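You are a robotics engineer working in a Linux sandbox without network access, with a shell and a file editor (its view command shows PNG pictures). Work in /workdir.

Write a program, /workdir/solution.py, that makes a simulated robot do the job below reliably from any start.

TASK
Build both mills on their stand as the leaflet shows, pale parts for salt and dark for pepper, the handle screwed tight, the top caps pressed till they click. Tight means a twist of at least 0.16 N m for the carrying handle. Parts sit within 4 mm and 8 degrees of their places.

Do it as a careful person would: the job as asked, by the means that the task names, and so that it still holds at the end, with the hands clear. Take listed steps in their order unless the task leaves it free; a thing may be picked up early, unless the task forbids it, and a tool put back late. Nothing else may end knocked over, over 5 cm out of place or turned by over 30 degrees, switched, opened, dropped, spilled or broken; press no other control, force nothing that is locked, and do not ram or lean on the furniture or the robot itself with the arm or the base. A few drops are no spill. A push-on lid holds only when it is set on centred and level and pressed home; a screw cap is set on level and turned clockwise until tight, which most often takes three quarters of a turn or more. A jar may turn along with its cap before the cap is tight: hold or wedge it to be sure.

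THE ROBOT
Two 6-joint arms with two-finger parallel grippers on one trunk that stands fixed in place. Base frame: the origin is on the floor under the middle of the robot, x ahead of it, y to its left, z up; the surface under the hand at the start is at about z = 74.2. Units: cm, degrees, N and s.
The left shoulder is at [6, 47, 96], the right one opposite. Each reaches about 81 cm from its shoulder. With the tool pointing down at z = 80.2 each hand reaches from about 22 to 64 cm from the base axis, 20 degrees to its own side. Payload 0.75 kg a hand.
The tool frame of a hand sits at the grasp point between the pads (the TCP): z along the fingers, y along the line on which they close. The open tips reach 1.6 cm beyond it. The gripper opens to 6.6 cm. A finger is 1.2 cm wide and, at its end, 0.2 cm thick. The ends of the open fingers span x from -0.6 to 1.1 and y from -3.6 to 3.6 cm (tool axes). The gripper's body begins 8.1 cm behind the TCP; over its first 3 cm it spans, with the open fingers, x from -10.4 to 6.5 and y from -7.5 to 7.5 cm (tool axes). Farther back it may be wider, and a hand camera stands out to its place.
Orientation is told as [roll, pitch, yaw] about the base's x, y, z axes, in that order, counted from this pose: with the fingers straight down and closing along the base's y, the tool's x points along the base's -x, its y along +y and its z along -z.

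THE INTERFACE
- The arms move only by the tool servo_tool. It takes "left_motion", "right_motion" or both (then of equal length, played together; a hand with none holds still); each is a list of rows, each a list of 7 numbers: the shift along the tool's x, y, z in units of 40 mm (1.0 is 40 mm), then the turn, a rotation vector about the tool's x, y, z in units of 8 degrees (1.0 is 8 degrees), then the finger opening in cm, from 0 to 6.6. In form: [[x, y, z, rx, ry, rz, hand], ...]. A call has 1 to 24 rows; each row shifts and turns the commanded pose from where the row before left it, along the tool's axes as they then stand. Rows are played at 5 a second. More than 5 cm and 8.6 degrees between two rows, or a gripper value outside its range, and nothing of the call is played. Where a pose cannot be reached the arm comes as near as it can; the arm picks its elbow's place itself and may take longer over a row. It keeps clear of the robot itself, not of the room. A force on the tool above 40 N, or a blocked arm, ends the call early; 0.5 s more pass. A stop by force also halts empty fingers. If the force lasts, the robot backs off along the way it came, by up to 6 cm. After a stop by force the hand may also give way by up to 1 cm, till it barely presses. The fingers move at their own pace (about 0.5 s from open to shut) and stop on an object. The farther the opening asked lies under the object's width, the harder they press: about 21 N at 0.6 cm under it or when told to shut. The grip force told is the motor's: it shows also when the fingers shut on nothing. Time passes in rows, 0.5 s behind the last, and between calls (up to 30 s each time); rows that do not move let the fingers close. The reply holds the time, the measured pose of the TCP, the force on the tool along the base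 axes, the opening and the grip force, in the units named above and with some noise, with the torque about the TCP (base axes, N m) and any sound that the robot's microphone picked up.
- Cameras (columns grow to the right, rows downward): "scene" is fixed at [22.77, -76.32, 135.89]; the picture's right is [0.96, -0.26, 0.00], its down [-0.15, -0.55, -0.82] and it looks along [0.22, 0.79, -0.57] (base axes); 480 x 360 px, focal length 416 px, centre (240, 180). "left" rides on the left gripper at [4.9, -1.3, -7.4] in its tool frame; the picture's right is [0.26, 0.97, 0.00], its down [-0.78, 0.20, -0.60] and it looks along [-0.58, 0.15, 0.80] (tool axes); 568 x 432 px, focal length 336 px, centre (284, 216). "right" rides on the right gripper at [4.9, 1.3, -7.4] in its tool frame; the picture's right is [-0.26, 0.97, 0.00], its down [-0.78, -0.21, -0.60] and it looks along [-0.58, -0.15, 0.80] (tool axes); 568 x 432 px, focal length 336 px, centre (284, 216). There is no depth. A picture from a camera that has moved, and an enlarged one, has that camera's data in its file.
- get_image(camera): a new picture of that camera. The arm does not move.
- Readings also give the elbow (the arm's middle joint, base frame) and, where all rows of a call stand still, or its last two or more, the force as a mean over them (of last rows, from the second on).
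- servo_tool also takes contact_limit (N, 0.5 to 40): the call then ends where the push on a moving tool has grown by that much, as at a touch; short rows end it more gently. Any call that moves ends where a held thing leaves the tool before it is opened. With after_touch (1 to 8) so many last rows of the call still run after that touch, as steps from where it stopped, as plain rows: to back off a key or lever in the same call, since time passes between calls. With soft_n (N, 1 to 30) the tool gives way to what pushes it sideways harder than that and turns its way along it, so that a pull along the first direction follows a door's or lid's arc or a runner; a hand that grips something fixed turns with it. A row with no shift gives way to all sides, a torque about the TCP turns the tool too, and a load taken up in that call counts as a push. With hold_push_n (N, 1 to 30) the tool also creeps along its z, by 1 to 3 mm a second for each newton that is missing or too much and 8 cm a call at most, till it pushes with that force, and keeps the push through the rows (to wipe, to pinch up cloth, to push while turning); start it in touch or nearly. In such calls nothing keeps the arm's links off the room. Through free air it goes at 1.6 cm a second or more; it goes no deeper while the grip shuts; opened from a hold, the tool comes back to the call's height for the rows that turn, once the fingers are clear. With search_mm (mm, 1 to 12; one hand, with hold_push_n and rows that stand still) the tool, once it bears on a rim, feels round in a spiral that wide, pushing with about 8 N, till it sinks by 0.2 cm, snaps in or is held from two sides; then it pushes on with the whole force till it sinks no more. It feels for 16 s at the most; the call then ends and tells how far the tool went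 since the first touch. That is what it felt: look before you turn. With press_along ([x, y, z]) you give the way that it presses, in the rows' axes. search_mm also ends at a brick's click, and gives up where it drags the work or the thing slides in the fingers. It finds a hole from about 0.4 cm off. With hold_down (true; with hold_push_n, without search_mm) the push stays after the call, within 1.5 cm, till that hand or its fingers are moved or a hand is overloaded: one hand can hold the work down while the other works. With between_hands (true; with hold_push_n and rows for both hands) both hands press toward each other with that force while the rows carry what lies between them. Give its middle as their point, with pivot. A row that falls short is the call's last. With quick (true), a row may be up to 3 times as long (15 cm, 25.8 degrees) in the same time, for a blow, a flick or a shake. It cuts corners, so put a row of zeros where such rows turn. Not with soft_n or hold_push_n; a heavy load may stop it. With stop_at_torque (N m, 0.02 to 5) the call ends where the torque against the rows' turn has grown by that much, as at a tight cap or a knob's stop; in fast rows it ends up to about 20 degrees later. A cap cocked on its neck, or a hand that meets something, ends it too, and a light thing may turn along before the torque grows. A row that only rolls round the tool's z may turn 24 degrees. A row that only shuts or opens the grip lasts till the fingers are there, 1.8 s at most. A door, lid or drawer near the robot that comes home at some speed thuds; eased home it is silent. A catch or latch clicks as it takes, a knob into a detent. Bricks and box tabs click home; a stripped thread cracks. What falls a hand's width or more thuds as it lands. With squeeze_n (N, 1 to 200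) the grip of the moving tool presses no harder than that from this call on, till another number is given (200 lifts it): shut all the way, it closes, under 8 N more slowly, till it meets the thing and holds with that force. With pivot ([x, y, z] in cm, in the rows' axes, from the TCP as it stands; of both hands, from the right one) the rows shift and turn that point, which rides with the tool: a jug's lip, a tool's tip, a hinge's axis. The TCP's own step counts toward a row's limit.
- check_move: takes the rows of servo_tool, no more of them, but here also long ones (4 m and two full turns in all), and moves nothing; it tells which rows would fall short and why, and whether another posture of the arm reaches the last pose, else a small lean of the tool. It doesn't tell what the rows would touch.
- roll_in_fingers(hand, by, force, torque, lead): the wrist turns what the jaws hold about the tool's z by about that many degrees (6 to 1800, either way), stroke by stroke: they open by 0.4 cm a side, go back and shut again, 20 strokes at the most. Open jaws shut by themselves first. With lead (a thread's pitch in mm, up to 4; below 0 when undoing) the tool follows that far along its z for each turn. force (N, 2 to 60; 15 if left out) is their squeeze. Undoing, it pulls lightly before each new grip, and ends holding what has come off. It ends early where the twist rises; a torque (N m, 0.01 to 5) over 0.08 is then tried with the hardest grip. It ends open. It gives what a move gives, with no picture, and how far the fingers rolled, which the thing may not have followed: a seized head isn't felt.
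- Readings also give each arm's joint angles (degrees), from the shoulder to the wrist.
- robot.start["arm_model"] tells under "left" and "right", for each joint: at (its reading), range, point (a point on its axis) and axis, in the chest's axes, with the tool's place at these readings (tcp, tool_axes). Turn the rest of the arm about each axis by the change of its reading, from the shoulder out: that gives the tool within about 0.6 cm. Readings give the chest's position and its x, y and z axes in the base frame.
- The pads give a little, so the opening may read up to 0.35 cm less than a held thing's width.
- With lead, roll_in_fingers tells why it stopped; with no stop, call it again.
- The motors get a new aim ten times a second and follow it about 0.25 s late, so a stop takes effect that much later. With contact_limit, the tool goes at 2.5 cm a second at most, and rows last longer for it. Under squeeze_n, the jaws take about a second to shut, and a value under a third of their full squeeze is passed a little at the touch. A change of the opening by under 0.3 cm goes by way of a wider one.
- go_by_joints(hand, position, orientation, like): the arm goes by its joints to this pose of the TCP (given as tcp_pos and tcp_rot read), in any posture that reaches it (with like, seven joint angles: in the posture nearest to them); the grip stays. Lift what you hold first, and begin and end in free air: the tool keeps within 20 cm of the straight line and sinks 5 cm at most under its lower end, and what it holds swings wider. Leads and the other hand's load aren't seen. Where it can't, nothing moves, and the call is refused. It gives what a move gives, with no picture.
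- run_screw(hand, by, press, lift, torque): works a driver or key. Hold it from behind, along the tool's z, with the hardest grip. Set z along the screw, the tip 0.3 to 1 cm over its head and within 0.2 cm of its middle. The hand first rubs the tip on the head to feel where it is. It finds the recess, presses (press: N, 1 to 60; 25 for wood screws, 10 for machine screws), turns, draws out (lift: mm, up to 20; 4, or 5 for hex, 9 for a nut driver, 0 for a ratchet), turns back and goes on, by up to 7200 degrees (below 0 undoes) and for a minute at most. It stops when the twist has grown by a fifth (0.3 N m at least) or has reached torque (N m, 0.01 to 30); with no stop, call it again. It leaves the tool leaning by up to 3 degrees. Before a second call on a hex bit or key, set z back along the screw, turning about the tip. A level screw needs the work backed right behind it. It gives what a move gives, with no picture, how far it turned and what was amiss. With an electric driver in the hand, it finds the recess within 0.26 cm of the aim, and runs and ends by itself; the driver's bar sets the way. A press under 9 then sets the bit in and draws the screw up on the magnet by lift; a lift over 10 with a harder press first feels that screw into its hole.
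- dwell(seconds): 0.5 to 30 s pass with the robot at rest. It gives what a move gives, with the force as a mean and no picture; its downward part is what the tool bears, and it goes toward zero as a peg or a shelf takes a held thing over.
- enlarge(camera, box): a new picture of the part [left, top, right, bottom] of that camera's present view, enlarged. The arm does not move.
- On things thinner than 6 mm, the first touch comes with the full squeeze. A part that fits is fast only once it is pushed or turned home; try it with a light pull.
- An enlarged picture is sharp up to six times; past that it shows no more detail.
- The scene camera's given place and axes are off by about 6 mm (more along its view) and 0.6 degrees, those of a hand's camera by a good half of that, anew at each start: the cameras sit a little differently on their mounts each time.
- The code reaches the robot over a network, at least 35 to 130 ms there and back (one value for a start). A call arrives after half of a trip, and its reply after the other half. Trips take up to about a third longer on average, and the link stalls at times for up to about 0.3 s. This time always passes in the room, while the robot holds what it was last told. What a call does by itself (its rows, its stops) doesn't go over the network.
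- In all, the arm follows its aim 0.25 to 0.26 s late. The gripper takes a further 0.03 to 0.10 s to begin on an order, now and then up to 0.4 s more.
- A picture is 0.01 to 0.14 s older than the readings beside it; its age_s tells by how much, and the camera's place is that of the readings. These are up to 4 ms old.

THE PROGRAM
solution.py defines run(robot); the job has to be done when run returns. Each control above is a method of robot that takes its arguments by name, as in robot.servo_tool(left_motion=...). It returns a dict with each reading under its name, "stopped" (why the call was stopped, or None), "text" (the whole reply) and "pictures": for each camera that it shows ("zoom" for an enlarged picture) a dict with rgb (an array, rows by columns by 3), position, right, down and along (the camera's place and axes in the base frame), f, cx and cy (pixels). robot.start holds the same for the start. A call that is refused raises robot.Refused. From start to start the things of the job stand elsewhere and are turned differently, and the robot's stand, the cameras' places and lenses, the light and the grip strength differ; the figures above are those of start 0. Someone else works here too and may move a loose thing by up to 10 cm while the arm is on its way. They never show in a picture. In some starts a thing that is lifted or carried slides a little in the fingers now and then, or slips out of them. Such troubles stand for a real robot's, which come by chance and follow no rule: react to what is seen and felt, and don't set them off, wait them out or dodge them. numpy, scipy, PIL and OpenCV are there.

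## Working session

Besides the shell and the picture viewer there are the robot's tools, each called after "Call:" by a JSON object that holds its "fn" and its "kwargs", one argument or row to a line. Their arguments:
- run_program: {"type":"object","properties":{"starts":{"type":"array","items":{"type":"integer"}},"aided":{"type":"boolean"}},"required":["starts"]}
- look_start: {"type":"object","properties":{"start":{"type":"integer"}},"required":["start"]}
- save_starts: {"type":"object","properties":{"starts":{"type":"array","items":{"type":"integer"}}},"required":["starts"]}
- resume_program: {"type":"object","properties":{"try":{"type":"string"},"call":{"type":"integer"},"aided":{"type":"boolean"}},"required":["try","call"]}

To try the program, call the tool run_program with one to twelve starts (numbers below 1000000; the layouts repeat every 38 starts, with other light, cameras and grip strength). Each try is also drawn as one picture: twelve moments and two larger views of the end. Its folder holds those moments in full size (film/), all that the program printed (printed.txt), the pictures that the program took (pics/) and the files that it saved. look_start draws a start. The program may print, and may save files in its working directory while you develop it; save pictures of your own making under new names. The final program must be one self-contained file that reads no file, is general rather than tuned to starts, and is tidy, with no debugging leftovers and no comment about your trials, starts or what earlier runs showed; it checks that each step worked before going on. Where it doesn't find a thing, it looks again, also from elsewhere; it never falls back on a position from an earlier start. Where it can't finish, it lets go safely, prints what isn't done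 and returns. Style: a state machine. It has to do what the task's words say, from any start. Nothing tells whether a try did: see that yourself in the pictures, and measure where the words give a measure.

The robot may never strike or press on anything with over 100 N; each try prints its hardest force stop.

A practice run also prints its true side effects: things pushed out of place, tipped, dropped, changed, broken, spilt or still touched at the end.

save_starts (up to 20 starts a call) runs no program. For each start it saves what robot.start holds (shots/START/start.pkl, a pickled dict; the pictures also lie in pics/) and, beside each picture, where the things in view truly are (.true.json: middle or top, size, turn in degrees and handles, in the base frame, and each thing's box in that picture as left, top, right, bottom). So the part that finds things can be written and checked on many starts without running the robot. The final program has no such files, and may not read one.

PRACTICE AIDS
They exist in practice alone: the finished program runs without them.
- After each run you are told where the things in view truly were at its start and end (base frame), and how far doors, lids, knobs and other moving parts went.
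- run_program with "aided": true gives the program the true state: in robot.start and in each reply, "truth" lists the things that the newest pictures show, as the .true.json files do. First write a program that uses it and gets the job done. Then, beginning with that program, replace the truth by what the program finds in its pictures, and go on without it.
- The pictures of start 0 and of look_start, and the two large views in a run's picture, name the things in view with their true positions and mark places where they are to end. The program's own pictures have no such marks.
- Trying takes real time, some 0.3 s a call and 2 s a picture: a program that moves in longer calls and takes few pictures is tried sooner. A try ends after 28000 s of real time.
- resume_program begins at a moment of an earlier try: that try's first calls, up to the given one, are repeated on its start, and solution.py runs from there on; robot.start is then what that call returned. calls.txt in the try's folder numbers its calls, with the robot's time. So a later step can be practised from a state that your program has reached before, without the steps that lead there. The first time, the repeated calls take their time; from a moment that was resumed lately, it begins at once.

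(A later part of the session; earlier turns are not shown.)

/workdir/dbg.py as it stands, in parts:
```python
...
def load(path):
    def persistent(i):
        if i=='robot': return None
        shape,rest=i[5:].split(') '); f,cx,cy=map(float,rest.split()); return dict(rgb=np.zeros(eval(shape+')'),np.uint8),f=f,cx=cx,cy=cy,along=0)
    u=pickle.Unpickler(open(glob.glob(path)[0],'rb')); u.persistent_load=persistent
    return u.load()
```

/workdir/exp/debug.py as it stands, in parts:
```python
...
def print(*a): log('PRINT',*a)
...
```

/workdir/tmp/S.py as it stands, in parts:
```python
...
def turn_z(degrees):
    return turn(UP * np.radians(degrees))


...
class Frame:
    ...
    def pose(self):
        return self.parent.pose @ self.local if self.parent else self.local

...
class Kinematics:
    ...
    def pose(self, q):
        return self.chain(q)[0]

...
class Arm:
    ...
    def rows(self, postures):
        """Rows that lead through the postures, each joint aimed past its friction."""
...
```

```bash
cd /workdir; cat src/e_arm.py; cat exp/debug.py; cat t67.py
```

```text
# --------------------------------------------------------------------------------------
# The robot: its shape, its soft joints and its cameras
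# --------------------------------------------------------------------------------------

OPEN = 6.6


def frustum(front, back):
    """Corners of a body between two rectangles (z, x from, x to, y from, y to) in tool axes."""
    return np.array([(x, y, z) for z, x0, x1, y0, y1 in (front, back) for x in (x0, x1) for y in (y0, y1)])


def filled(corners, largest):
    """Spheres (x, y, z, radius) that fill such a body."""
    spheres, length, depth = [], corners[0, 2] - corners[4, 2], 0.0
    while depth < length:
        low, high = (corners[i] + (corners[i + 4] - corners[i]) * depth / length for i in (0, 3))
        radius = np.clip((high - low)[:2].min() / 2, 0.15, largest)
        inset = np.clip(depth, 0.8 * radius, length - 0.8 * radius)
        xs, ys = (np.linspace(a + 0.8 * radius, b - 0.8 * radius, max(int(np.ceil((b - a) / (1.7 * radius) - 0.2)), 1))
                  for a, b in zip(low[:2], high[:2]))
        spheres += [(x, y, corners[0, 2] - inset, radius) for x in xs for y in ys]
        depth = inset + max(1.4 * radius, 0.4) if inset < length - 0.8 * radius else length
    return np.array(spheres)


def arm_gap(spheres, others):
    """The least distance between two sets of spheres."""
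    return (cdist(spheres[:, :3], others[:, :3]) - spheres[:, 3:] - others[:, 3]).min()


def sight_line(focus, eye):
    steps = np.arange(3, norm(eye - focus), 1.5)[:, None]
    return np.c_[focus + steps * unit(eye - focus), 0 * steps]


FINGER = [frustum((1.6, -0.15, 1.0, 0.0, 0.22), (-4.6, -2.4, 2.4, 0.1, 2.8)),
          frustum((-4.6, -2.9, 2.9, -0.1, 3.3), (-7.0, -3.0, 3.0, -0.1, 3.8))]
BODY = [frustum((-7.0, -3.7, 3.3, -7.8, 7.8), (-10.7, -4.2, 3.3, -7.8, 7.8)),
        frustum((-9.4, -11.5, -6.3, -2.9, 2.9), (-13.8, -11.5, -6.3, -2.9, 2.9)),
        frustum((-10.7, -6.3, -3.0, -1.6, 1.6), (-13.5, -6.3, -3.0, -1.6, 1.6)),
        frustum((-10.7, -3.3, 3.3, -3.3, 3.3), (-23.0, -3.3, 3.3, -3.3, 3.3))]
FINGER_SPHERES = np.vstack([filled(FINGER[0], 0.8), filled(FINGER[1], 1.2)])
BODY_SPHERES = np.vstack([filled(piece, size) for piece, size in zip(BODY, (1.3, 1.4, 1.4, 3.9))])
LINK_RADIUS, LENS_RADIUS = 4.0, 1.5
FINGERS, LINKS = 2 * len(FINGER_SPHERES), 14

FRICTION = np.radians([0.1, 0.95, 0.3, 0.06, 0.15, 0.02])
OFFSET_DOUBT = np.diag(np.radians([1.0, 1.0, 1.2, 3.0, 3.0, 3.0]) ** 2)
DRIFT_DOUBT = deviations(0.08, 0.08, 0.2, 0.2)
BEARING = 13.0
MOUNT_DOUBT = deviations(0.27, 0.38, 0.35, 0.35)


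class Offsets:
    def __init__(self, angles):
        self.angles = angles

    def moved(self, step):
        return Offsets(self.angles + step)


class Joints(Frame):
    """The tool's pose from the joint readings q and their unknown offsets."""

    def __init__(self, kinematics, q):
        super().__init__(Offsets(np.zeros(6)))
        self.kinematics, self.q = kinematics, q

    @property
    def pose(self):
        return self.kinematics.pose(self.q + self.local.angles)

    def twists(self):
        _, points, axes = self.kinematics.chain(self.q + self.local.angles)
        return np.c_[np.cross(points, axes), axes].T


def camera_pose(data):
    u, _, v = np.linalg.svd(np.c_[data["right"], data["down"], data["along"]])
    return Pose(data["position"], u @ v)


class Arm:
    """One arm. Postures are true joint angles; `aim` is what its motors were last told."""

    def __init__(self, side, start, belief):
        self.side, self.belief, self.sign = side, belief, 1 if side == "left" else -1
        self.kinematics = Kinematics(start["arm_model"][side], np.array(start["chest position"]))
        self.joints = Joints(self.kinematics, self.kinematics.angles(start[side + "_joint angles"]))
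        self.tool = Frame(parent=self.joints)
        self.opening, self.held, self.held_width = OPEN, None, 0.0
        belief.loosen(self.joints, OFFSET_DOUBT)
        belief.loosen(self.tool, DRIFT_DOUBT)
        self.read(start)
        self.aim = self.joints.q.copy()
        self.camera = Frame(self.tool.pose.inv() @ camera_pose(start["pictures"][side]), self.tool)
        belief.loosen(self.camera, MOUNT_DOUBT)

    def read(self, reply):
        q = self.kinematics.angles(reply[self.side + "_joint angles"])
        q += np.linalg.pinv(self.kinematics.jacobian(q)[:3]) @ (reply[self.side + "_tcp_pos"] - self.kinematics.pose(q).p)
        keep = np.exp(-max(norm(q - self.joints.q) - 0.005, 0) / 0.8)
        self.tool.local = Pose().towards(self.tool.local, keep)
        self.belief.loosen(self.tool, DRIFT_DOUBT * (1 - keep ** 2), keep)
        self.joints.q, self.width = q, reply[self.side + "_width"]

    def holds(self):
        return self.held is not None and self.width > 0.6 * self.held_width

    @property
    def posture(self):
        return self.joints.q + self.joints.local.angles

    def posture_for(self, pose, margin=9.0):
        """The posture that puts the tool at a pose, or None if it is within `margin` degrees of a limit or a straight joint."""
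        q = self.kinematics.solve(pose @ self.tool.local.inv())
        if q is None:
            return None
        read = np.degrees(q - self.joints.local.angles)
        room = np.r_[read - np.degrees(self.kinematics.low), (np.degrees(self.kinematics.high) - read) * [1, 3, 1, 1, 1, 1],
                     read[4], read[2] - 17, (170 - abs(read[3])) / 2]
        return q if room.min() > margin else None

    def spheres(self, q=None, width=None):
        """The room that the arm takes: finger spheres first."""
        tool, points, _ = self.kinematics.chain(self.posture if q is None else q)
        finger = FINGER_SPHERES + [0, (self.width if width is None else width) / 2, 0, 0]
        lens = np.r_[self.camera.local.p + [0.3, 0, -0.8], LENS_RADIUS]
        hand = np.vstack([finger, finger * [1, -1, 1, 1], lens, BODY_SPHERES])
        hand[:, :3] = (tool @ self.tool.local).out(hand[:, :3])
        links = np.vstack([np.linspace(points[i], points[i + 1], LINKS // 2 + 1)[1:] for i in (1, 2)])
        return np.vstack([hand, np.c_[links, np.full(len(links), LINK_RADIUS)]])

    def load(self, q):
        """The room that the held thing takes."""
        return self.held.spheres(self.kinematics.pose(q) @ self.tool.local @ self.held.local) if self.held else np.zeros((0, 4))

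    def room(self):
        """The room that the arm and its load take now."""
        return np.vstack([self.spheres(), self.load(self.posture)])

    def cover(self, picture):
        """Mark where this arm is in a picture's way."""
        tool, points, _ = self.kinematics.chain(self.posture)
        own = picture.camera is self.camera
        doubt = np.sqrt(np.trace(self.belief.spread(self.tool, picture.camera, tool.p)) / 3)
        pieces = [(piece + [0, self.width / 2, 0]) * [1, side, 1] for piece in FINGER for side in (1, -1)]
        if not own:
            pieces += BODY + [frustum((1.2, -1.2, 1.2, -1.2, 1.2), (-1.2, -1.2, 1.2, -1.2, 1.2)) + self.camera.local.p + [0.3, 0, -0.8]]
            box = frustum((1, -1, 1, -1, 1), (-1, -1, 1, -1, 1)) * LINK_RADIUS * 0.75
            for i in (1, 2):
                picture.cover(np.vstack([points[i] + box, points[i + 1] + box]), 0)
        for piece in pieces:
            picture.cover(self.tool.pose.out(piece), 0.03 + min(doubt, 0.5))

    def sag(self, q):
        """How far the shoulder's aim must lie above its reading to carry the arm."""
        reach = norm((self.kinematics.pose(q).p - self.kinematics.shoulder)[:2])
        return np.radians([0, -0.026 * (reach - 33), 0, 0, 0, 0])

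    def aim_at(self, aim):
        """Rows that take the motors' aim straight to new joint angles."""
        command, target = self.kinematics.pose(self.aim), self.kinematics.pose(aim)
        count = int(max(norm(target.p - command.p) / 4.6, np.degrees(norm(target.minus(command)[3:])) / 8)) + 1
        self.aim, rows = aim, []
        for k in range(count):
            step = command.towards(target, 1 / (count - k))
            rows.append([*(command.into(step.p) / 4).tolist(), *(np.degrees(rotvec(command.R.T @ step.R)) / 8).tolist(), self.opening])
            command = step
        return rows

    def rows(self, postures):
        """Rows that lead through the postures, each joint aimed past its friction."""
        last, rows = self.joints.q, []
        lag = self.aim - last - self.sag(last)
        self.sliding = np.zeros(6)
        for q in np.array(postures) - self.joints.local.angles:
            way, urge = np.sign(q - last), np.minimum(np.abs(q - last) / np.radians(0.06), 1)
            lag = lag + urge * (way * np.clip(way * lag, FRICTION, FRICTION + np.radians(0.8)) - lag)
            self.sliding, last = np.where(urge == 1, way, self.sliding), q
            rows += self.aim_at(q + self.sag(q) + lag)
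        return rows

    def anchor(self, before):
        """A joint that has just slid trails its aim by its friction: keep the reckoned aim in step with that."""
        q = self.joints.q
        slid = (q - before) * self.sliding > np.radians(0.2)
        trust = min(0.3 + 2 * norm(q - before), 0.7)
        self.aim = self.aim + trust * slid * (q + self.sag(q) + self.sliding * FRICTION - self.aim)


def eased(arm, stops, pace):
    """Postures through the stops, about `pace` cm apart at the tool and closer at both ends."""
    poses = [arm.kinematics.pose(q) for q in stops]
    moves = np.array([b.minus(a) for a, b in zip(poses, poses[1:])])
    sizes = np.max([norm(moves[:, :3], axis=1), np.degrees(norm(moves[:, 3:], axis=1)) / 2.2,
                    np.degrees(np.abs(np.diff(stops, axis=0)).max(1)) / 4], axis=0) + 1e-6
    count = int(sizes.sum() / pace) + 1
    share = np.linspace(0, 1, count + 1 + (count > 2))[1:]
    along = sizes.sum() * (share + (3 * share ** 2 - 2 * share ** 3 - share) * 0.4)
    return list(np.transpose([np.interp(along, np.r_[0, sizes.cumsum()], angles) for angles in np.transpose(stops)]))


class Rig:
    """The robot as a whole, and what is believed about it."""

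    def __init__(self, robot):
        self.robot, self.belief = robot, Belief()
        self.arms = [Arm(side, robot.start, self.belief) for side in ("left", "right")]
        self.scene = Frame(camera_pose(robot.start["pictures"]["scene"]))
        self.belief.loosen(self.scene, deviations(0.7, 0.7, 0.6, 0.6))
        self.cameras = {self.scene: "scene", **{arm.camera: arm.side for arm in self.arms}}
        self.lenses, self.reply, self.heard = robot.start["pictures"], robot.start, ""

    def call(self, control, **arguments):
        try:
            reply = getattr(self.robot, control)(**arguments)
        except self.robot.Refused as refusal:
            raise Trouble(f"{control} was refused: {refusal}") from refusal
        self.heard += str(reply.get("heard") or "")
        return reply

    def other(self, arm):
        return self.arms[arm is self.arms[0]]

    def note(self, reply):
        self.reply = reply
        for arm in self.arms:
            arm.read(reply)
        return reply

    def rest(self, seconds=0.5):
        return self.note(self.call("dwell", seconds=seconds))

    def play(self, arm, postures, touching=False):
        """Move an arm through postures, and make sure that it follows."""
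        for leg in np.array_split(postures, (len(postures) + 21) // 22):
            before, rows = arm.joints.q, arm.rows(leg)
            for k in range(0, len(rows), 24):
                self.servo(arm, rows[k:k + 24])
            miss = arm.joints.pose.minus(arm.kinematics.pose(leg[-1]))
            if norm(miss[:3]) > 2.2 or np.degrees(norm(miss[3:])) > 5:
                arm.aim = arm.aim if touching else arm.joints.q + arm.sag(arm.joints.q)
                raise Trouble(f"the {arm.side} arm falls short of its aim")
            if not touching:
                arm.anchor(before)

    def servo(self, arm, rows):
        stopped = self.note(self.call("servo_tool", **{arm.side + "_motion": rows}))["stopped"]
        if stopped:
            arm.aim = arm.joints.q.copy()
            if "left the tool" in stopped:
                arm.held_width = np.inf
            raise Trouble(stopped)
        if arm.held and not arm.holds():
            raise Trouble(f"the {arm.held.kind} slipped out")

    def ease(self, arm):
        """Stop pressing: aim the motors at where the arm is."""
        self.servo(arm, arm.aim_at(arm.joints.q + arm.sag(arm.joints.q)))

    def grip(self, arm, opening):
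        arm.opening = float(opening)
        self.servo(arm, [[0.0] * 6 + [arm.opening]] * 3)

    def settle(self, arm, goal, point=np.zeros(3), across=0.1, height=0.2, tries=5):
        """Nudge the tool till a point of it lies within these distances of where `goal` puts it, or it bears on something."""
        for attempt in range(tries + 1):
            tool = arm.tool.pose
            miss = np.r_[goal.out(point) - tool.out(point), goal.minus(tool)[3:]]
            done = norm(miss[:2]) < across and abs(miss[2]) < height and np.degrees(norm(miss[3:5])) < 1.0
            if done or attempt == tries or self.reply[arm.side + "_ft_force"][2] > BEARING:
                return done
            twists = arm.joints.twists()
            moves = np.vstack([twists[:3] + np.cross(twists[3:].T, tool.out(point)).T, twists[3:]])
            care = 1 / np.r_[across, across, height, np.radians([1.0, 1.0, 3.0])]
            reluctance = np.diag(1 / np.radians([2.0, 0.7, 1.2, 6.0, 3.0, 6.0]))
            step = np.linalg.lstsq(np.vstack([moves * care[:, None], reluctance]), np.r_[miss * care, np.zeros(6)], rcond=None)[0]
            self.play(arm, [arm.posture + step / 2, arm.posture + step])

    def sees(self, camera, point):
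        """Whether a point lies in a camera's field, with no other arm in between."""
        lens, q = self.lenses[self.cameras[camera]], camera.pose.into(point)
        sight = sight_line(point, camera.pose.p)
        return (np.abs(q[:2]) * lens["f"] < 0.9 * q[2] * np.array([lens["cx"], lens["cy"]])).all() and all(
            arm_gap(sight, arm.spheres()[FINGERS:]) > 0 for arm in self.arms if arm.camera is not camera)

    def look(self, camera, focus=None, size=0.0):
        """A new picture; with a focus, enlarged to show about `size` cm to each side of that point."""
        name = self.cameras[camera]
        whole = self.lenses[name]
        frame = np.array(np.shape(whole["rgb"])[1::-1])
        half = frame / 2
        if focus is not None:
            q = camera.pose.into(focus)
            half = half * np.clip(size * whole["f"] / q[2] / half[1], 1 / 6, 1)
        if half[0] > 0.45 * frame[0]:
            data = self.call("get_image", camera=name)["pictures"][name]
        else:
            middle = np.clip(np.array([whole["cx"], whole["cy"]]) + whole["f"] * q[:2] / q[2], half, frame - half)
            data = self.call("enlarge", camera=name, box=np.r_[middle - half, middle + half].tolist())["pictures"]["zoom"]
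        picture = Picture(data, camera, self.reply)
        for arm in self.arms:
            arm.cover(picture)
        return picture
import glob, pickle, builtins, os, time, traceback, sys
np.set_printoptions(precision=2,suppress=True,linewidth=200)
_out=open('out.txt','w')
def log(*a): builtins.print(*a,file=_out,flush=True)
def print(*a): log('PRINT',*a)
class Spy:
    def __init__(s,robot): s.__dict__.update(robot=robot,start=robot.start,Refused=robot.Refused,n=0,last=None,truth=robot.start.get('truth'),known={})
    def __getattr__(s,name):
        def call(**k):
            r=getattr(s.robot,name)(**k); s.n+=1; s.last=r
            if r.get('truth'): s.truth=r['truth']
            if r.get('stopped') or r.get('heard'): log('   !!',s.n,name,r.get('stopped'),r.get('heard'))
            return r
        return call
def overlay(pic,things):
    im=pic.rgb.copy(); im[pic.blind>0,2]=np.minimum(im[pic.blind>0,2].astype(int)+35,255)
    for t in things:
        for u in Outline(pic,t,things,7.0).uv: cv2.circle(im,tuple(int(v) for v in np.round(u*8)),7,(255,0,0),-1,cv2.LINE_AA,3)
    return im if pic.camera.parent is None else im[::-1,::-1]
def truth_of(job,thing):
    c=[t for t in job.rig.robot.truth or [] if t['name'].split()[-1]==thing.kind]
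    if not c: return ''
    t=min(c,key=lambda t:norm(t['centre']-thing.middle)); return 'true %s tilt %s err %s'%(t['centre'],t['tilt'],thing.middle-t['centre'])
os.makedirs('ov',exist_ok=True); os.makedirs('ck',exist_ok=True)
FITS=[0]; _fit=Belief.fit
def fit(self,*a,**k): FITS[0]+=1; return _fit(self,*a,**k)
Belief.fit=fit
_observe=Job.observe
def observe(self,pictures,subjects):
    part=self.part; n=self.rig.robot.n; b=part.pose; f0=FITS[0]; things=self.kit.things
    if DUMP: checkpoint(self,'obs',([(p.f,p.centre,p.camera,cv2.imencode('.png',p.blind)[1]) for p in pictures],subjects))
    r=_observe(self,pictures,subjects)
    for i,p in enumerate(pictures): cv2.imwrite('ov/%04d_%d.jpg'%(n,i),overlay(p,things)[:,:,::-1])
    log('   see',n,'x%d'%(FITS[0]-f0),'%.2f'%r,''.join(self.rig.cameras[p.camera][0] for p in pictures),*['%s:%s'%(t.kind,'/'.join('%.2f(%d)'%(o.support(),len(o)) for o in (Outline(p,t,things) for p in pictures))) for t in subjects],'moved',part.pose.p-b.p,'tilt %.1f'%part.tilt,truth_of(self,part))
    return r
Job.observe=observe
_settle=Rig.settle
def settle(self,arm,goal,point=np.zeros(3),**k):
    n=self.robot.n; e0=arm.tool.pose.out(point)-goal.out(point); r=_settle(self,arm,goal,point,**k)
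    log('   settle',n,'+%d'%(self.robot.n-n),e0,'->',arm.tool.pose.out(point)-goal.out(point),np.degrees(arm.tool.pose.minus(goal)[3:]),r); return r
Rig.settle=settle
_play=Rig.play
def play(self,arm,postures,*a,**k):
    try: return _play(self,arm,postures,*a,**k)
    except Trouble: log('   TEXT',self.reply['text'].replace('\n',' | ')[:1500]); raise
    finally: log('      play',self.robot.n,arm.side[0],len(postures),'err',arm.joints.pose.p-arm.kinematics.pose(postures[-1]).p,np.degrees(arm.posture-postures[-1]),'F',self.reply[arm.side+'_ft_force'],'M',self.reply[arm.side+'_ft_torque'],'w',arm.width,self.reply[arm.side+'_grasp_force'])
Rig.play=play
_parts=Survey.find_parts
def find_parts(self,*a):
    n=self.rig.robot.n
    with open('ck/%04d_surveypics.pkl'%n,'wb') as f: Pick(f).dump((self.rig,self.kit,a[:3],[(cv2.imencode('.png',p.rgb)[1],p.f,p.centre,p.camera,{k:v for k,v in p.readings.items() if k!='pictures'},cv2.imencode('.png',p.blind)[1]) for p in self.pictures]))
    _parts(self,*a); things=self.kit.things
    for i,p in enumerate(self.pictures): cv2.imwrite('ov/%04d_s%02d.jpg'%(n,i),overlay(p,things)[:,:,::-1])
    log('   FOUND',n,*['%s(%.1f,%.1f,%.1f%s) %.2f/%.1f'%(t.kind,*t.pose.p[:2],t.pose.p[2]-TABLE,' tilt %.0f'%t.tilt if t.tilt>4 else '',support(self.pictures,[t],things),t.shade) for t in things])
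Survey.find_parts=find_parts
_bears=Job.bears_out
def bears_out(self,thing):
    n=self.rig.robot.n; SH.clear(); r=_bears(self,thing); log('   BEARS',n,thing.kind,thing.pose.p,'tilt %.0f'%thing.tilt,np.array(SH),r); return r
SH=[]; _like=Job.likeness
def likeness(self,picture,thing):
    p=picture; checkpoint(self,'like',(cv2.imencode('.png',p.rgb)[1],p.f,p.centre,p.camera,cv2.imencode('.png',p.blind)[1],thing))
    SH.append(_like(self,picture,thing)); return SH[-1]
Job.likeness=likeness
Job.bears_out=bears_out
DUMP=True
class Pick(pickle.Pickler):
    def persistent_id(s,o):
        if isinstance(o,Spy): return 'robot'
        if isinstance(o,dict) and 'rgb' in o and 'along' in o: return 'lens %s %r %r %r'%(np.shape(o['rgb']),float(o['f']),float(o['cx']),float(o['cy']))
    def reducer_override(s,o):
        if isinstance(o,type) and globals().get(o.__name__) is o and o.__module__!='builtins' and not o.__module__.startswith(('scipy','collections','itertools')): return eval,('__import__("builtins").NS["%s"]'%o.__name__,)
        if isinstance(o,Shape): return eval,('__import__("builtins").NS["SHAPES"]["%s"]'%[k for k,v in SHAPES.items() if v is o][0],)
        return NotImplemented
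builtins.NS=globals()
def checkpoint(job,name,extra=None):
    with open('ck/%04d_%s.pkl'%(job.rig.robot.n,name),'wb') as f: Pick(f).dump((job,name,job.rig.robot.n,extra))
def unpickle(path,spy=None):
    def persistent(i):
        if i=='robot': return spy
        shape,rest=i[5:].split(') '); f,cx,cy=map(float,rest.split()); return dict(rgb=np.zeros(eval(shape+')'),np.uint8),f=f,cx=cx,cy=cy,along=0)
    u=pickle.Unpickler(open(path,'rb')); u.persistent_load=persistent; return u.load()
def restore(path,spy):
    job,name,n,extra=unpickle(path,spy); spy.n=n; return job,getattr(job,name)
def drive(job,state,stop=lambda job,state:False):
    t0=time.time()
    try:
        while state and not stop(job,state):
            log(job.rig.robot.n,state.__name__,job.kit.todo[0][:] if job.kit.todo else '','t=%.0f real=%.0f cpu=%.0f'%(job.rig.reply['t'],time.time()-t0,time.process_time()))
            checkpoint(job,state.__name__); name=state.__name__; state=job.advance(state)
            if name=='choose' and state.__name__=='approach': log('   plan',job.arm.side,job.part.kind,job.part.pose.p,'lean %.0f heading %.0f'%(np.degrees(np.arccos(-job.grip.axis[2])),bearing(job.facing[:,0])),'' if job.goal.step else 'ASIDE %s'%job.goal.point,[(t.kind,s[:]) for t,s in job.errands.items()])
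    except Exception: log(traceback.format_exc()); builtins.print(traceback.format_exc()[-300:])
    log('END',job.rig.robot.n,len(job.kit.todo),time.strftime('%H:%M:%S'))
def run(robot):
    log('START',time.strftime('%H:%M:%S'))
    job=Job(Spy(robot)); drive(job,job.survey)
from t42 import *
for f in sorted(glob.glob('runs/03[13]_*/ck/*_report.pkl')):
    job,name,n,_=load(f)
    print(f.split('/')[1],[ (t.pose.p-job.kit.seat(s)).round(2).tolist() for s,t in job.kit.built.items() if s.kind=='cap'])
```

```bash
cd /workdir; ls runs/033_start22 | head -20; ls runs/033_start22/pics | tail -5; grep -n "true" runs/033_start22/out.txt | tail -30; cat t42.py dbg.py; tail -20 runs/033_start22/printed.txt
```

```text
calls.txt
ck
film
film.png
out.txt
ov
pics
printed.txt
solution.py
994_left.png
995_zoom.json
995_zoom.png
996_zoom.json
996_zoom.png
911:   see 977 x1 0.68 rls barrel:0.78(241)/0.65(192)/0.61(177) spindle:0.00(0)/0.89(39)/0.73(48) moved [-0.11 -0.07  0.06] tilt 0.8 true [52.1, 2.9, 95.1] tilt 1 err [-0.03  0.33  0.12]
918:   see 985 x1 0.74 rls barrel:0.79(240)/0.73(199)/0.68(174) moved [ 0.01 -0.03  0.01] tilt 0.1 true [52.4, 2.6, 92.5] tilt 0 err [-0.1   0.32  0.16]
924:   see 992 x1 0.62 rls barrel:0.81(227)/0.81(188)/0.81(109) ring:0.55(35)/0.70(161)/0.57(148) moved [ 0.03  0.02 -0.01] tilt 0.5 true [52.3, 2.9, 83.7] tilt 1 err [0.   0.31 0.12]
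934:   see 1001 x1 0.79 rl barrel:0.78(227)/0.80(296) moved [-0.02  0.04 -0.05] tilt 0.4 true [52.4, 3.0, 81.1] tilt 0 err [-0.05  0.36  0.09]
940:   see 1004 x1 0.82 l collar:0.82(115) moved [ 0.   -0.03 -0.01] tilt 0.4 true [42.5, 27.5, 75.0] tilt 0 err [-0.25  0.39 -0.05]
942:   see 1006 x1 0.82 l collar:0.82(123) moved [-0.    0.01 -0.01] tilt 0.3 true [42.5, 27.5, 75.0] tilt 0 err [-0.25  0.4  -0.06]
952:   see 1016 x1 0.67 lrs collar:0.79(108)/0.60(119)/0.63(92) spindle:0.93(40)/0.90(34)/0.58(12) moved [ 0.12 -0.16  0.06] tilt 0.8 true [51.9, 17.0, 91.9] tilt 0 err [-0.18  0.45  0.09]
956:   see 1022 x1 0.70 lrs collar:0.83(108)/0.61(119)/0.67(91) spindle:0.88(48)/0.93(26)/0.67(7) moved [ 0.02 -0.    0.01] tilt 0.1 true [51.9, 17.5, 91.1] tilt 0 err [-0.1   0.41  0.03]
960:   see 1027 x1 0.73 lrs collar:0.79(109)/0.66(120)/0.73(57) moved [-0.01  0.    0.  ] tilt 0.2 true [51.8, 17.5, 89.6] tilt 0 err [-0.08  0.36  0.13]
964:   see 1032 x1 0.74 lrs collar:0.81(100)/0.66(115)/0.79(13) barrel:0.95(146)/0.74(181)/0.76(81) moved [-0.   -0.04  0.02] tilt 0.2 true [51.8, 17.4, 86.9] tilt 1 err [-0.16  0.41  0.15]
975:   see 1043 x3 0.66 lrs collar:0.79(116)/0.65(159)/0.51(47) moved [-0.08  0.27 -0.09] tilt 0.0 true [51.9, 17.5, 84.8] tilt 0 err [-0.12  0.33  0.13]
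981:   see 1046 x1 0.74 r collar:0.74(134) moved [ 0.08 -0.04 -0.  ] tilt 0.2 true [43.3, -7.5, 75.0] tilt 0 err [ 0.12  0.3  -0.05]
983:   see 1048 x1 0.71 r collar:0.71(145) moved [0.01 0.02 0.01] tilt 0.1 true [43.3, -7.5, 75.0] tilt 0 err [ 0.13  0.32 -0.03]
993:   see 1058 x1 0.59 rls collar:0.66(128)/0.62(133)/0.48(70) spindle:0.76(20)/0.88(35)/0.73(44) moved [-0.03 -0.09  0.08] tilt 0.4 true [52.4, 3.0, 92.3] tilt 1 err [-0.04  0.27  0.09]
1000:   see 1065 x1 0.62 rl collar:0.71(128)/0.54(121) moved [-0.02 -0.02  0.02] tilt 0.4 true [52.3, 3.0, 89.3] tilt 0 err [-0.06  0.28  0.15]
1004:   see 1069 x1 0.70 rl collar:0.70(121)/0.69(115) barrel:1.05(104)/0.77(162) moved [ 0.    0.03 -0.03] tilt 0.7 true [52.3, 3.0, 86.6] tilt 1 err [-0.03  0.29  0.1 ]
1014:   see 1078 x1 0.72 rl collar:0.75(136)/0.69(158) moved [-0.22 -0.27 -0.  ] tilt 0.4 true [52.3, 2.9, 84.8] tilt 0 err [0.02 0.4  0.14]
1020:   see 1081 x3 0.13 l head:0.13(98) moved [ 0.35 -0.83  0.02] tilt 1.2 true [52.3, 33.1, 75.7] tilt 2 err [-2.32 -7.42  0.15]
1048:   see 1123 x1 0.74 l head:0.74(99) moved [ 0.06 -0.01  0.04] tilt 2.6 true [52.3, 33.1, 75.7] tilt 2 err [-0.21  0.47  0.14]
1050:   see 1125 x1 0.80 l head:0.80(122) moved [-0.05 -0.01  0.01] tilt 2.9 true [52.3, 33.1, 75.7] tilt 2 err [-0.27  0.47  0.15]
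1060:   see 1135 x1 0.76 lrs head:0.74(107)/0.79(106)/0.75(58) spindle:0.84(22)/0.88(35)/0.63(15) moved [ 0.03 -0.14  0.05] tilt 1.6 true [52.1, 17.2, 93.2] tilt 3 err [-0.12  0.35  0.15]
1067:   see 1143 x1 0.77 lrs head:0.76(107)/0.80(101)/0.72(36) moved [ 0.01 -0.01  0.04] tilt 0.4 true [51.9, 17.4, 90.5] tilt 2 err [-0.07  0.32  0.16]
1074:   see 1151 x1 0.67 lrs head:0.73(107)/0.61(91)/0.69(74) moved [-0.25 -0.03 -0.05] tilt 1.4 true [51.9, 17.4, 87.2] tilt 0 err [-0.14  0.36  0.22]
1080:   see 1154 x1 0.75 r head:0.75(106) moved [ 0.09 -0.05 -0.  ] tilt 0.6 true [52.7, -9.6, 75.7] tilt 0 err [0.2  0.35 0.2 ]
1082:   see 1156 x1 0.69 r head:0.69(125) moved [-0.    0.01  0.  ] tilt 0.2 true [52.7, -9.6, 75.7] tilt 0 err [0.21 0.36 0.2 ]
1121:   see 1208 x1 0.73 r head:0.73(107) moved [ 0.11 -0.04 -0.01] tilt 1.2 true [55.1, -11.5, 75.7] tilt 0 err [0.21 0.37 0.16]
1123:   see 1210 x1 0.72 r head:0.72(126) moved [-0.05 -0.01 -0.  ] tilt 0.8 true [55.1, -11.5, 75.7] tilt 0 err [0.17 0.36 0.16]
1135:   see 1222 x1 0.78 rls head:0.69(115)/0.84(91)/0.82(39) spindle:0.80(15)/0.86(33)/0.73(32) moved [-0.09 -0.14  0.01] tilt 2.6 true [52.1, 2.8, 93.1] tilt 3 err [0.05 0.37 0.21]
1144:   see 1231 x1 0.73 rl head:0.65(115)/0.81(89) moved [ 0.05 -0.03  0.  ] tilt 0.3 true [52.1, 2.9, 90.4] tilt 2 err [0.06 0.31 0.17]
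1151:   see 1238 x1 0.72 rl head:0.69(114)/0.75(101) moved [-0.16 -0.08 -0.02] tilt 0.6 true [52.3, 3.0, 87.2] tilt 0 err [0.01 0.28 0.2 ]
from dbg import *
import time,re
def obs_of(run,n):
    job,name,n,(meta,subjects)=load('runs/%s/ck/%04d_obs.pkl'%(run,n))
    files=sorted(glob.glob('runs/%s/pics/*.png'%run),key=lambda f:int(f.split('/')[-1].split('_')[0]))[3:]
    calls=[int(l.split()[0]) for l in open('runs/%s/calls.txt'%run) if l.split()[-1] in('get_image','enlarge')]
    k=calls.index(n); pics=[]
    for f,(foc,c,cam,blind) in zip(files[k-len(meta)+1:k+1],meta):
        p=Picture(dict(rgb=np.array(Image.open(f).convert('RGB')),f=foc,cx=c[0]+.5,cy=c[1]+.5),cam); p.blind=cv2.imdecode(blind,0); pics.append(p)
    return job,pics,subjects
if __name__=='__main__':
  ims=[]
  for n in (72,76,81,87,92):
    job,pics,subjects=obs_of('026_start6',n); t=time.time(); b=job.part.pose
    r=job.observe(pics,subjects)
    print(n,'%.2f'%r,'tilt %.1f'%job.part.tilt,job.part.middle,job.part.pose.p-b.p,'%.1fs'%(time.time()-t),[round(Outline(p,job.part,job.kit.things).support(),2) for p in pics])
    if n in(72,87): ims+=[draw(p,job.kit.things,flip=p.camera.parent is not None) for p in pics]
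  tile(ims,'m1.png',3)
import sys,pickle,builtins,os,glob
from dev import *
import S
builtins.NS=vars(S)
def load(path):
    def persistent(i):
        if i=='robot': return None
        shape,rest=i[5:].split(') '); f,cx,cy=map(float,rest.split()); return dict(rgb=np.zeros(eval(shape+')'),np.uint8),f=f,cx=cx,cy=cy,along=0)
    u=pickle.Unpickler(open(glob.glob(path)[0],'rb')); u.persistent_load=persistent
    return u.load()
```

```bash
cd /workdir; cat > t68.py <<'EOF'
from dbg import *
run=sys.argv[1]
last={}
for f in sorted(glob.glob('runs/%s/ck/*.pkl'%run)):
    if 'surveypics' in f or 'like' in f or '_obs' in f: continue
    job,name,n,_=load(f)
    tr=job.rig.reply.get('truth')
    if not tr: continue
    st=[t for t in tr if t['name'].split()[-1]=='stand']
    if st: last['st']=st[0]
    if 'st' not in last: continue
    if n<30 and name=='survey': print(last['st'])
    s=last['st']; R=job.kit.stand.pose.R
    a=np.radians(s['turn']) if 'turn' in s else 0
    out=[]
    for t in tr:
        q=R.T@(np.array(t['centre'])-s['centre'])
        k=t['name'].split()[-1]
        if k in('stand',) or abs(q[1]-0.85)>1.5 or min(abs(abs(q[0])-7.5),abs(q[0]))>1.5: continue
        m='S' if q[0]<-3 else 'P' if q[0]>3 else 'H'
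        out.append('%s%s(%.2f,%.2f)'%(m,k[:3],q[0]-{'S':-7.5,'P':7.5,'H':0}[m],q[1]-0.85))
    if name in('choose','report'): print(n,job.kit.todo[0][:] if job.kit.todo else '',s['centre'],' '.join(sorted(out)))
EOF
python3 t68.py 033_start22
```

```text
{'name': 'mill stand', 'centre': [51.3, 10.3, 76.1], 'size': [22.4, 9.5, 4.0], 'yaw': -89.0, 'tilt': 0, 'foot_top_z': [74.1, 78.1]}
48 ('handle', None) [51.3, 10.3, 76.1] 
634 ('foot', 'salt') [51.3, 10.1, 76.1] Hhan(-0.08,-0.01)
658 ('foot', 'pepper') [51.3, 10.1, 76.1] Hhan(-0.08,-0.02) Sfoo(0.12,0.05)
686 ('spindle', 'salt') [51.3, 10.1, 76.1] Hhan(-0.08,-0.02) Pfoo(-0.18,-0.00) Sfoo(0.12,0.01)
740 ('spindle', 'pepper') [51.3, 10.1, 76.1] Hhan(-0.10,-0.00) Pfoo(-0.18,-0.05) Sfoo(0.12,0.06) Sspi(0.11,0.19)
769 ('spring', 'salt') [51.3, 10.1, 76.1] Hhan(-0.10,0.01) Pfoo(-0.18,-0.06) Pspi(-0.29,-0.01) Sfoo(0.12,0.07) Sspi(0.11,0.21)
809 ('spring', 'pepper') [51.3, 10.1, 76.1] Hhan(-0.11,0.02) Pfoo(-0.18,-0.05) Pspi(-0.30,0.00) Sfoo(0.12,0.06) Sspi(0.10,0.20) Sspr(0.02,0.28)
841 ('ring', 'salt') [51.3, 10.1, 76.1] Hhan(-0.10,0.02) Pfoo(-0.18,-0.04) Pspi(-0.29,0.01) Pspr(-0.28,0.18) Sfoo(0.12,0.05) Sspi(0.11,0.21) Sspr(0.02,0.28)
884 ('ring', 'pepper') [51.3, 10.1, 76.1] Hhan(-0.08,0.02) Pfoo(-0.18,-0.03) Pspi(-0.28,0.02) Pspr(-0.27,0.20) Sfoo(0.11,-0.16) Srin(0.21,-0.16) Sspi(0.21,-0.12) Sspr(0.21,-0.35)
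922 ('barrel', 'salt') [51.3, 10.1, 76.1] Hhan(-0.09,0.03) Pfoo(-0.28,-0.04) Prin(-0.28,-0.03) Pspi(-0.29,0.01) Pspr(-0.38,0.19) Sfoo(0.12,-0.14) Srin(0.21,-0.14) Sspi(0.20,-0.09) Sspr(0.21,-0.32)
961 ('barrel', 'pepper') [51.3, 10.1, 76.1] Hhan(-0.09,0.02) Pfoo(-0.28,-0.01) Prin(-0.28,-0.01) Pspi(-0.28,0.04) Pspr(-0.38,0.21) Sbar(0.21,-0.04) Sfoo(0.22,-0.07) Srin(0.21,-0.17) Sspi(0.21,-0.12) Sspr(0.21,-0.25)
1001 ('collar', 'salt') [51.3, 10.1, 76.1] Hhan(-0.09,0.01) Pbar(-0.38,0.13) Pfoo(-0.28,-0.00) Prin(-0.28,0.00) Pspi(-0.29,0.04) Pspr(-0.38,0.22) Sbar(0.21,-0.05) Sfoo(0.21,-0.09) Srin(0.21,-0.18) Sspi(0.21,-0.14) Sspr(0.21,-0.27)
1043 ('collar', 'pepper') [51.3, 10.1, 76.1] Hhan(-0.08,0.03) Pbar(-0.37,0.12) Pfoo(-0.28,-0.02) Prin(-0.28,-0.01) Pspi(-0.28,0.04) Pspr(-0.37,0.20) Sbar(0.22,-0.02) Scol(0.12,0.01) Sfoo(0.12,-0.06) Srin(0.22,-0.06) Sspi(0.12,-0.00) Sspr(0.11,-0.24)
1078 ('head', 'salt') [51.3, 10.1, 76.1] Hhan(-0.09,0.03) Pbar(-0.28,0.03) Pcol(-0.28,0.06) Pfoo(-0.28,-0.01) Prin(-0.28,-0.00) Pspi(-0.28,0.05) Pspr(-0.38,0.22) Sbar(0.21,-0.04) Scol(0.11,-0.00) Sfoo(0.12,-0.08) Srin(0.21,-0.07) Sspi(0.11,-0.02) Sspr(0.11,-0.25)
1121 ('head', 'salt') [51.3, 10.1, 76.1] Hhan(-0.08,0.02) Pbar(-0.28,0.01) Pcol(-0.27,0.04) Pfoo(-0.28,-0.02) Prin(-0.28,-0.01) Pspi(-0.27,0.03) Pspr(-0.37,0.20) Sbar(0.22,-0.04) Scol(0.12,-0.01) Sfoo(0.12,-0.07) Srin(0.22,-0.06) Sspi(0.12,-0.02) Sspr(0.11,-0.25)
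1151 ('head', 'pepper') [51.3, 10.1, 76.1] Hhan(-0.09,0.03) Pbar(-0.28,0.00) Pcol(-0.28,0.03) Pfoo(-0.28,-0.03) Prin(-0.28,-0.03) Pspi(-0.28,0.02) Pspr(-0.37,0.19) Sbar(0.21,-0.02) Scol(0.21,0.02) Sfoo(0.22,-0.05) Shea(0.21,0.04) Srin(0.22,-0.05) Sspi(0.11,0.00) Sspr(0.11,-0.23)
1206 ('head', 'pepper') [51.3, 10.1, 76.1] Hhan(-0.08,0.00) Pbar(-0.28,0.01) Pcol(-0.28,0.03) Pfoo(-0.28,-0.02) Prin(-0.28,-0.01) Pspi(-0.28,0.02) Pspr(-0.37,0.20) Sbar(0.21,-0.05) Scol(0.21,-0.02) Sfoo(0.22,-0.07) Shea(0.21,-0.01) Srin(0.22,-0.07) Sspi(0.11,-0.03) Sspr(0.11,-0.25)
1238 ('cap', 'salt') [51.3, 10.1, 76.1] Hhan(-0.07,0.00) Pbar(-0.37,0.10) Pcol(-0.37,0.13) Pfoo(-0.28,-0.02) Phea(-0.37,0.04) Prin(-0.28,-0.02) Pspi(-0.27,0.01) Pspr(-0.37,0.19) Sbar(0.22,-0.04) Scol(0.22,-0.02) Sfoo(0.22,-0.07) Shea(0.23,-0.01) Srin(0.22,-0.06) Sspi(0.12,-0.03) Sspr(0.12,-0.25)
1267 ('cap', 'pepper') [51.3, 10.1, 76.1] Hhan(-0.09,0.02) Pbar(-0.38,0.07) Pcol(-0.38,0.10) Pfoo(-0.27,-0.07) Phea(-0.39,0.02) Prin(-0.27,-0.06) Pspi(-0.28,-0.02) Pspr(-0.37,0.16) Sbar(0.22,0.02) Scol(0.21,0.05) Sfoo(0.22,-0.02) Shea(0.21,0.06) Srin(0.22,-0.01) Sspi(0.11,0.03) Sspr(0.11,-0.19)
1301  [51.3, 10.1, 76.1] Hhan(-0.08,0.02) Pbar(-0.37,0.09) Pcol(-0.37,0.12) Pfoo(-0.27,-0.05) Phea(-0.37,0.14) Prin(-0.27,-0.04) Pspi(-0.27,0.01) Pspr(-0.37,0.18) Sbar(0.22,-0.01) Scol(0.22,0.02) Sfoo(0.22,-0.04) Shea(0.22,0.04) Srin(0.22,-0.04) Sspi(0.12,0.01) Sspr(0.11,-0.22)
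1303  [51.3, 10.1, 76.1] Hhan(-0.08,0.02) Pbar(-0.37,0.09) Pcol(-0.37,0.12) Pfoo(-0.27,-0.05) Phea(-0.37,0.14) Prin(-0.27,-0.04) Pspi(-0.27,0.01) Pspr(-0.37,0.18) Sbar(0.22,-0.01) Scol(0.22,0.02) Sfoo(0.22,-0.04) Shea(0.22,0.04) Srin(0.22,-0.04) Sspi(0.12,0.01) Sspr(0.11,-0.22)
```

```bash
cd /workdir; cat > t69.py <<'EOF'
from dbg import *
for run in sorted(glob.glob('runs/03[13]_*')+glob.glob('runs/029_*')):
    last={}; rows=[]
    for f in sorted(glob.glob('%s/ck/*_choose.pkl'%run)+glob.glob('%s/ck/*_report.pkl'%run)):
        try: job,name,n,_=load(f)
        except Exception as e: continue
        tr=job.rig.reply.get('truth')
        if not tr: continue
        st=[t for t in tr if t['name'].split()[-1]=='stand']
        if st: last['st']=st[0]
        if 'st' not in last: continue
        s=last['st']; a=np.radians(s['yaw']); R=S.turn_z(s['yaw'])
        if (R[:,0]@job.kit.stand.pose.R[:,0])<0: R=S.turn_z(s['yaw']+180)
        d={}
        for t in tr:
            q=R.T@(np.array(t['centre'])-s['centre'])
            k=t['name'].split()[-1]
            if k in('stand',) or abs(q[1]-0.85)>1.5 or min(abs(abs(q[0])-7.5),abs(q[0]))>1.5: continue
            m='S' if q[0]<-3 else 'P' if q[0]>3 else 'H'
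            d[m+k[:3]]=q[:2]
        rows.append((job.kit.todo[0][:] if job.kit.todo else 'end',d))
    def show(d,ks): return ' '.join('%s(%.2f,%.2f)'%(k,*d[k]) for k in ks if k in d)
    a=[d for st,d in rows if st==('spindle','salt')]; b=[d for st,d in rows if st=='end']
    print(run[5:], show(a[0],['Hhan','Sfoo','Pfoo']) if a else '', '|', show(b[-1],['Hhan','Sfoo','Pfoo','Shea','Phea','Sspr','Pspr']) if b else '')
EOF
python3 t69.py
```

```text
029_start10 Hhan(0.04,0.70) Sfoo(-7.37,0.79) Pfoo(7.45,0.81) | Hhan(0.04,0.70) Sfoo(-7.26,0.88) Pfoo(7.35,0.82) Shea(-7.15,1.08) Phea(7.16,0.93) Sspr(-7.05,1.07) Pspr(7.26,1.02)
029_start11 Hhan(-0.03,0.81) Sfoo(-7.55,0.86) Pfoo(7.29,0.77) | Hhan(-0.03,0.81) Sfoo(-7.35,0.94) Pfoo(7.20,0.88) Shea(-7.25,0.94) Phea(7.12,1.08) Sspr(-7.44,1.05) Pspr(7.22,1.07)
029_start13 Hhan(0.06,0.80) Sfoo(-7.37,0.72) Pfoo(7.27,0.79) | Hhan(0.06,0.80) Sfoo(-7.26,0.81) Pfoo(7.28,0.89) Shea(-7.16,0.80) Phea(7.19,1.10) Sspr(-7.15,0.90) Pspr(7.39,0.99)
029_start14  | 
029_start16 Hhan(0.05,0.70) Sfoo(-7.27,0.71) Pfoo(7.37,0.79) | Hhan(0.05,0.70) Sfoo(-7.26,0.81) Pfoo(7.27,0.79) Shea(-6.95,0.99) Phea(7.19,1.00) Sspr(-7.05,0.99) Pspr(7.28,0.89)
029_start17 Hhan(-0.04,0.70) Sfoo(-7.45,0.81) Pfoo(7.36,0.89) | Hhan(-0.04,0.70) Sfoo(-7.34,0.62) Pfoo(7.36,0.89) Shea(-7.16,1.03) Phea(7.15,1.08) Sspr(-7.26,0.92) Pspr(7.15,1.08)
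029_start18 Hhan(0.01,0.80) Sfoo(-7.29,0.83) Pfoo(7.42,0.87) | 
029_start20 Hhan(0.00,0.80) Sfoo(-7.30,0.80) Pfoo(7.40,0.90) | Hhan(0.00,0.80) Sfoo(-7.30,0.90) Pfoo(7.20,0.90) Shea(-7.20,1.00) Phea(7.20,1.00) Sspr(-7.40,1.10) Pspr(7.10,1.10)
029_start34 Hhan(0.07,0.80) Sfoo(-7.24,0.95) Pfoo(7.37,0.86) | Hhan(0.08,0.70) Sfoo(-7.23,0.85) Pfoo(7.48,0.76) Shea(-7.13,0.85) Phea(7.17,0.85) Sspr(-7.04,0.95) Pspr(7.17,0.85)
029_start8 Hhan(0.01,0.80) Sfoo(-7.29,0.83) Pfoo(7.42,0.87) | 
031_start14  | 
031_start21  | 
033_start22 Hhan(-0.09,0.80) Sfoo(-7.39,0.83) Pfoo(7.32,0.87) | Hhan(-0.09,0.80) Sfoo(-7.29,0.73) Pfoo(7.22,0.87) Shea(-7.29,0.73) Phea(7.12,0.98) Sspr(-7.39,0.53) Pspr(7.12,1.08)
033_start23 Hhan(-0.06,0.80) Sfoo(-7.38,0.89) Pfoo(7.26,0.81) | Hhan(-0.06,0.80) Sfoo(-7.27,0.79) Pfoo(7.25,0.91) Shea(-7.29,0.99) Phea(7.14,1.10) Sspr(-7.17,0.70) Pspr(7.14,1.10)
033_start24 Hhan(0.07,0.80) Sfoo(-7.23,0.85) Pfoo(7.38,0.76) | Hhan(0.07,0.80) Sfoo(-7.24,0.95) Pfoo(7.38,0.66) Shea(-7.14,0.95) Phea(7.17,0.85) Sspr(-7.24,1.05) Pspr(7.18,0.75)
033_start25 Hhan(0.00,0.80) Sfoo(-7.40,0.90) Pfoo(7.30,0.90) | Hhan(0.00,0.80) Sfoo(-7.30,0.90) Pfoo(7.20,0.90) Shea(-7.20,1.10) Phea(7.10,0.90) Sspr(-7.20,1.10) Pspr(7.10,1.00)
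033_start26 Hhan(0.00,0.80) Sfoo(-7.30,0.90) Pfoo(7.20,0.80) | Hhan(0.00,0.80) Sfoo(-7.50,0.90) Pfoo(7.20,0.90) Shea(-7.40,1.10) Phea(7.10,1.10) Sspr(-7.60,1.00) Pspr(7.10,1.10)
033_start27 Hhan(0.03,0.80) Sfoo(-7.37,0.96) Pfoo(7.33,0.74) | 
033_start31 Hhan(0.00,0.70) Sfoo(-7.40,0.70) Pfoo(7.40,0.80) | Hhan(0.00,0.70) Sfoo(-7.20,0.80) Pfoo(7.40,0.90) Shea(-7.10,1.00) Phea(7.30,1.00) Sspr(-7.20,1.00) Pspr(7.20,0.90)
033_start32 Hhan(0.00,0.80) Sfoo(-7.30,0.90) Pfoo(7.30,0.90) | Hhan(0.00,0.80) Sfoo(-7.30,0.90) Pfoo(7.30,0.90) Shea(-7.20,1.00) Phea(7.10,1.10) Sspr(-7.10,1.10) Pspr(7.10,1.00)
033_start35 Hhan(0.00,0.80) Sfoo(-7.40,0.90) Pfoo(7.30,0.70) | 
033_start46 Hhan(0.03,0.80) Sfoo(-7.28,0.75) Pfoo(7.33,0.84) | 
```

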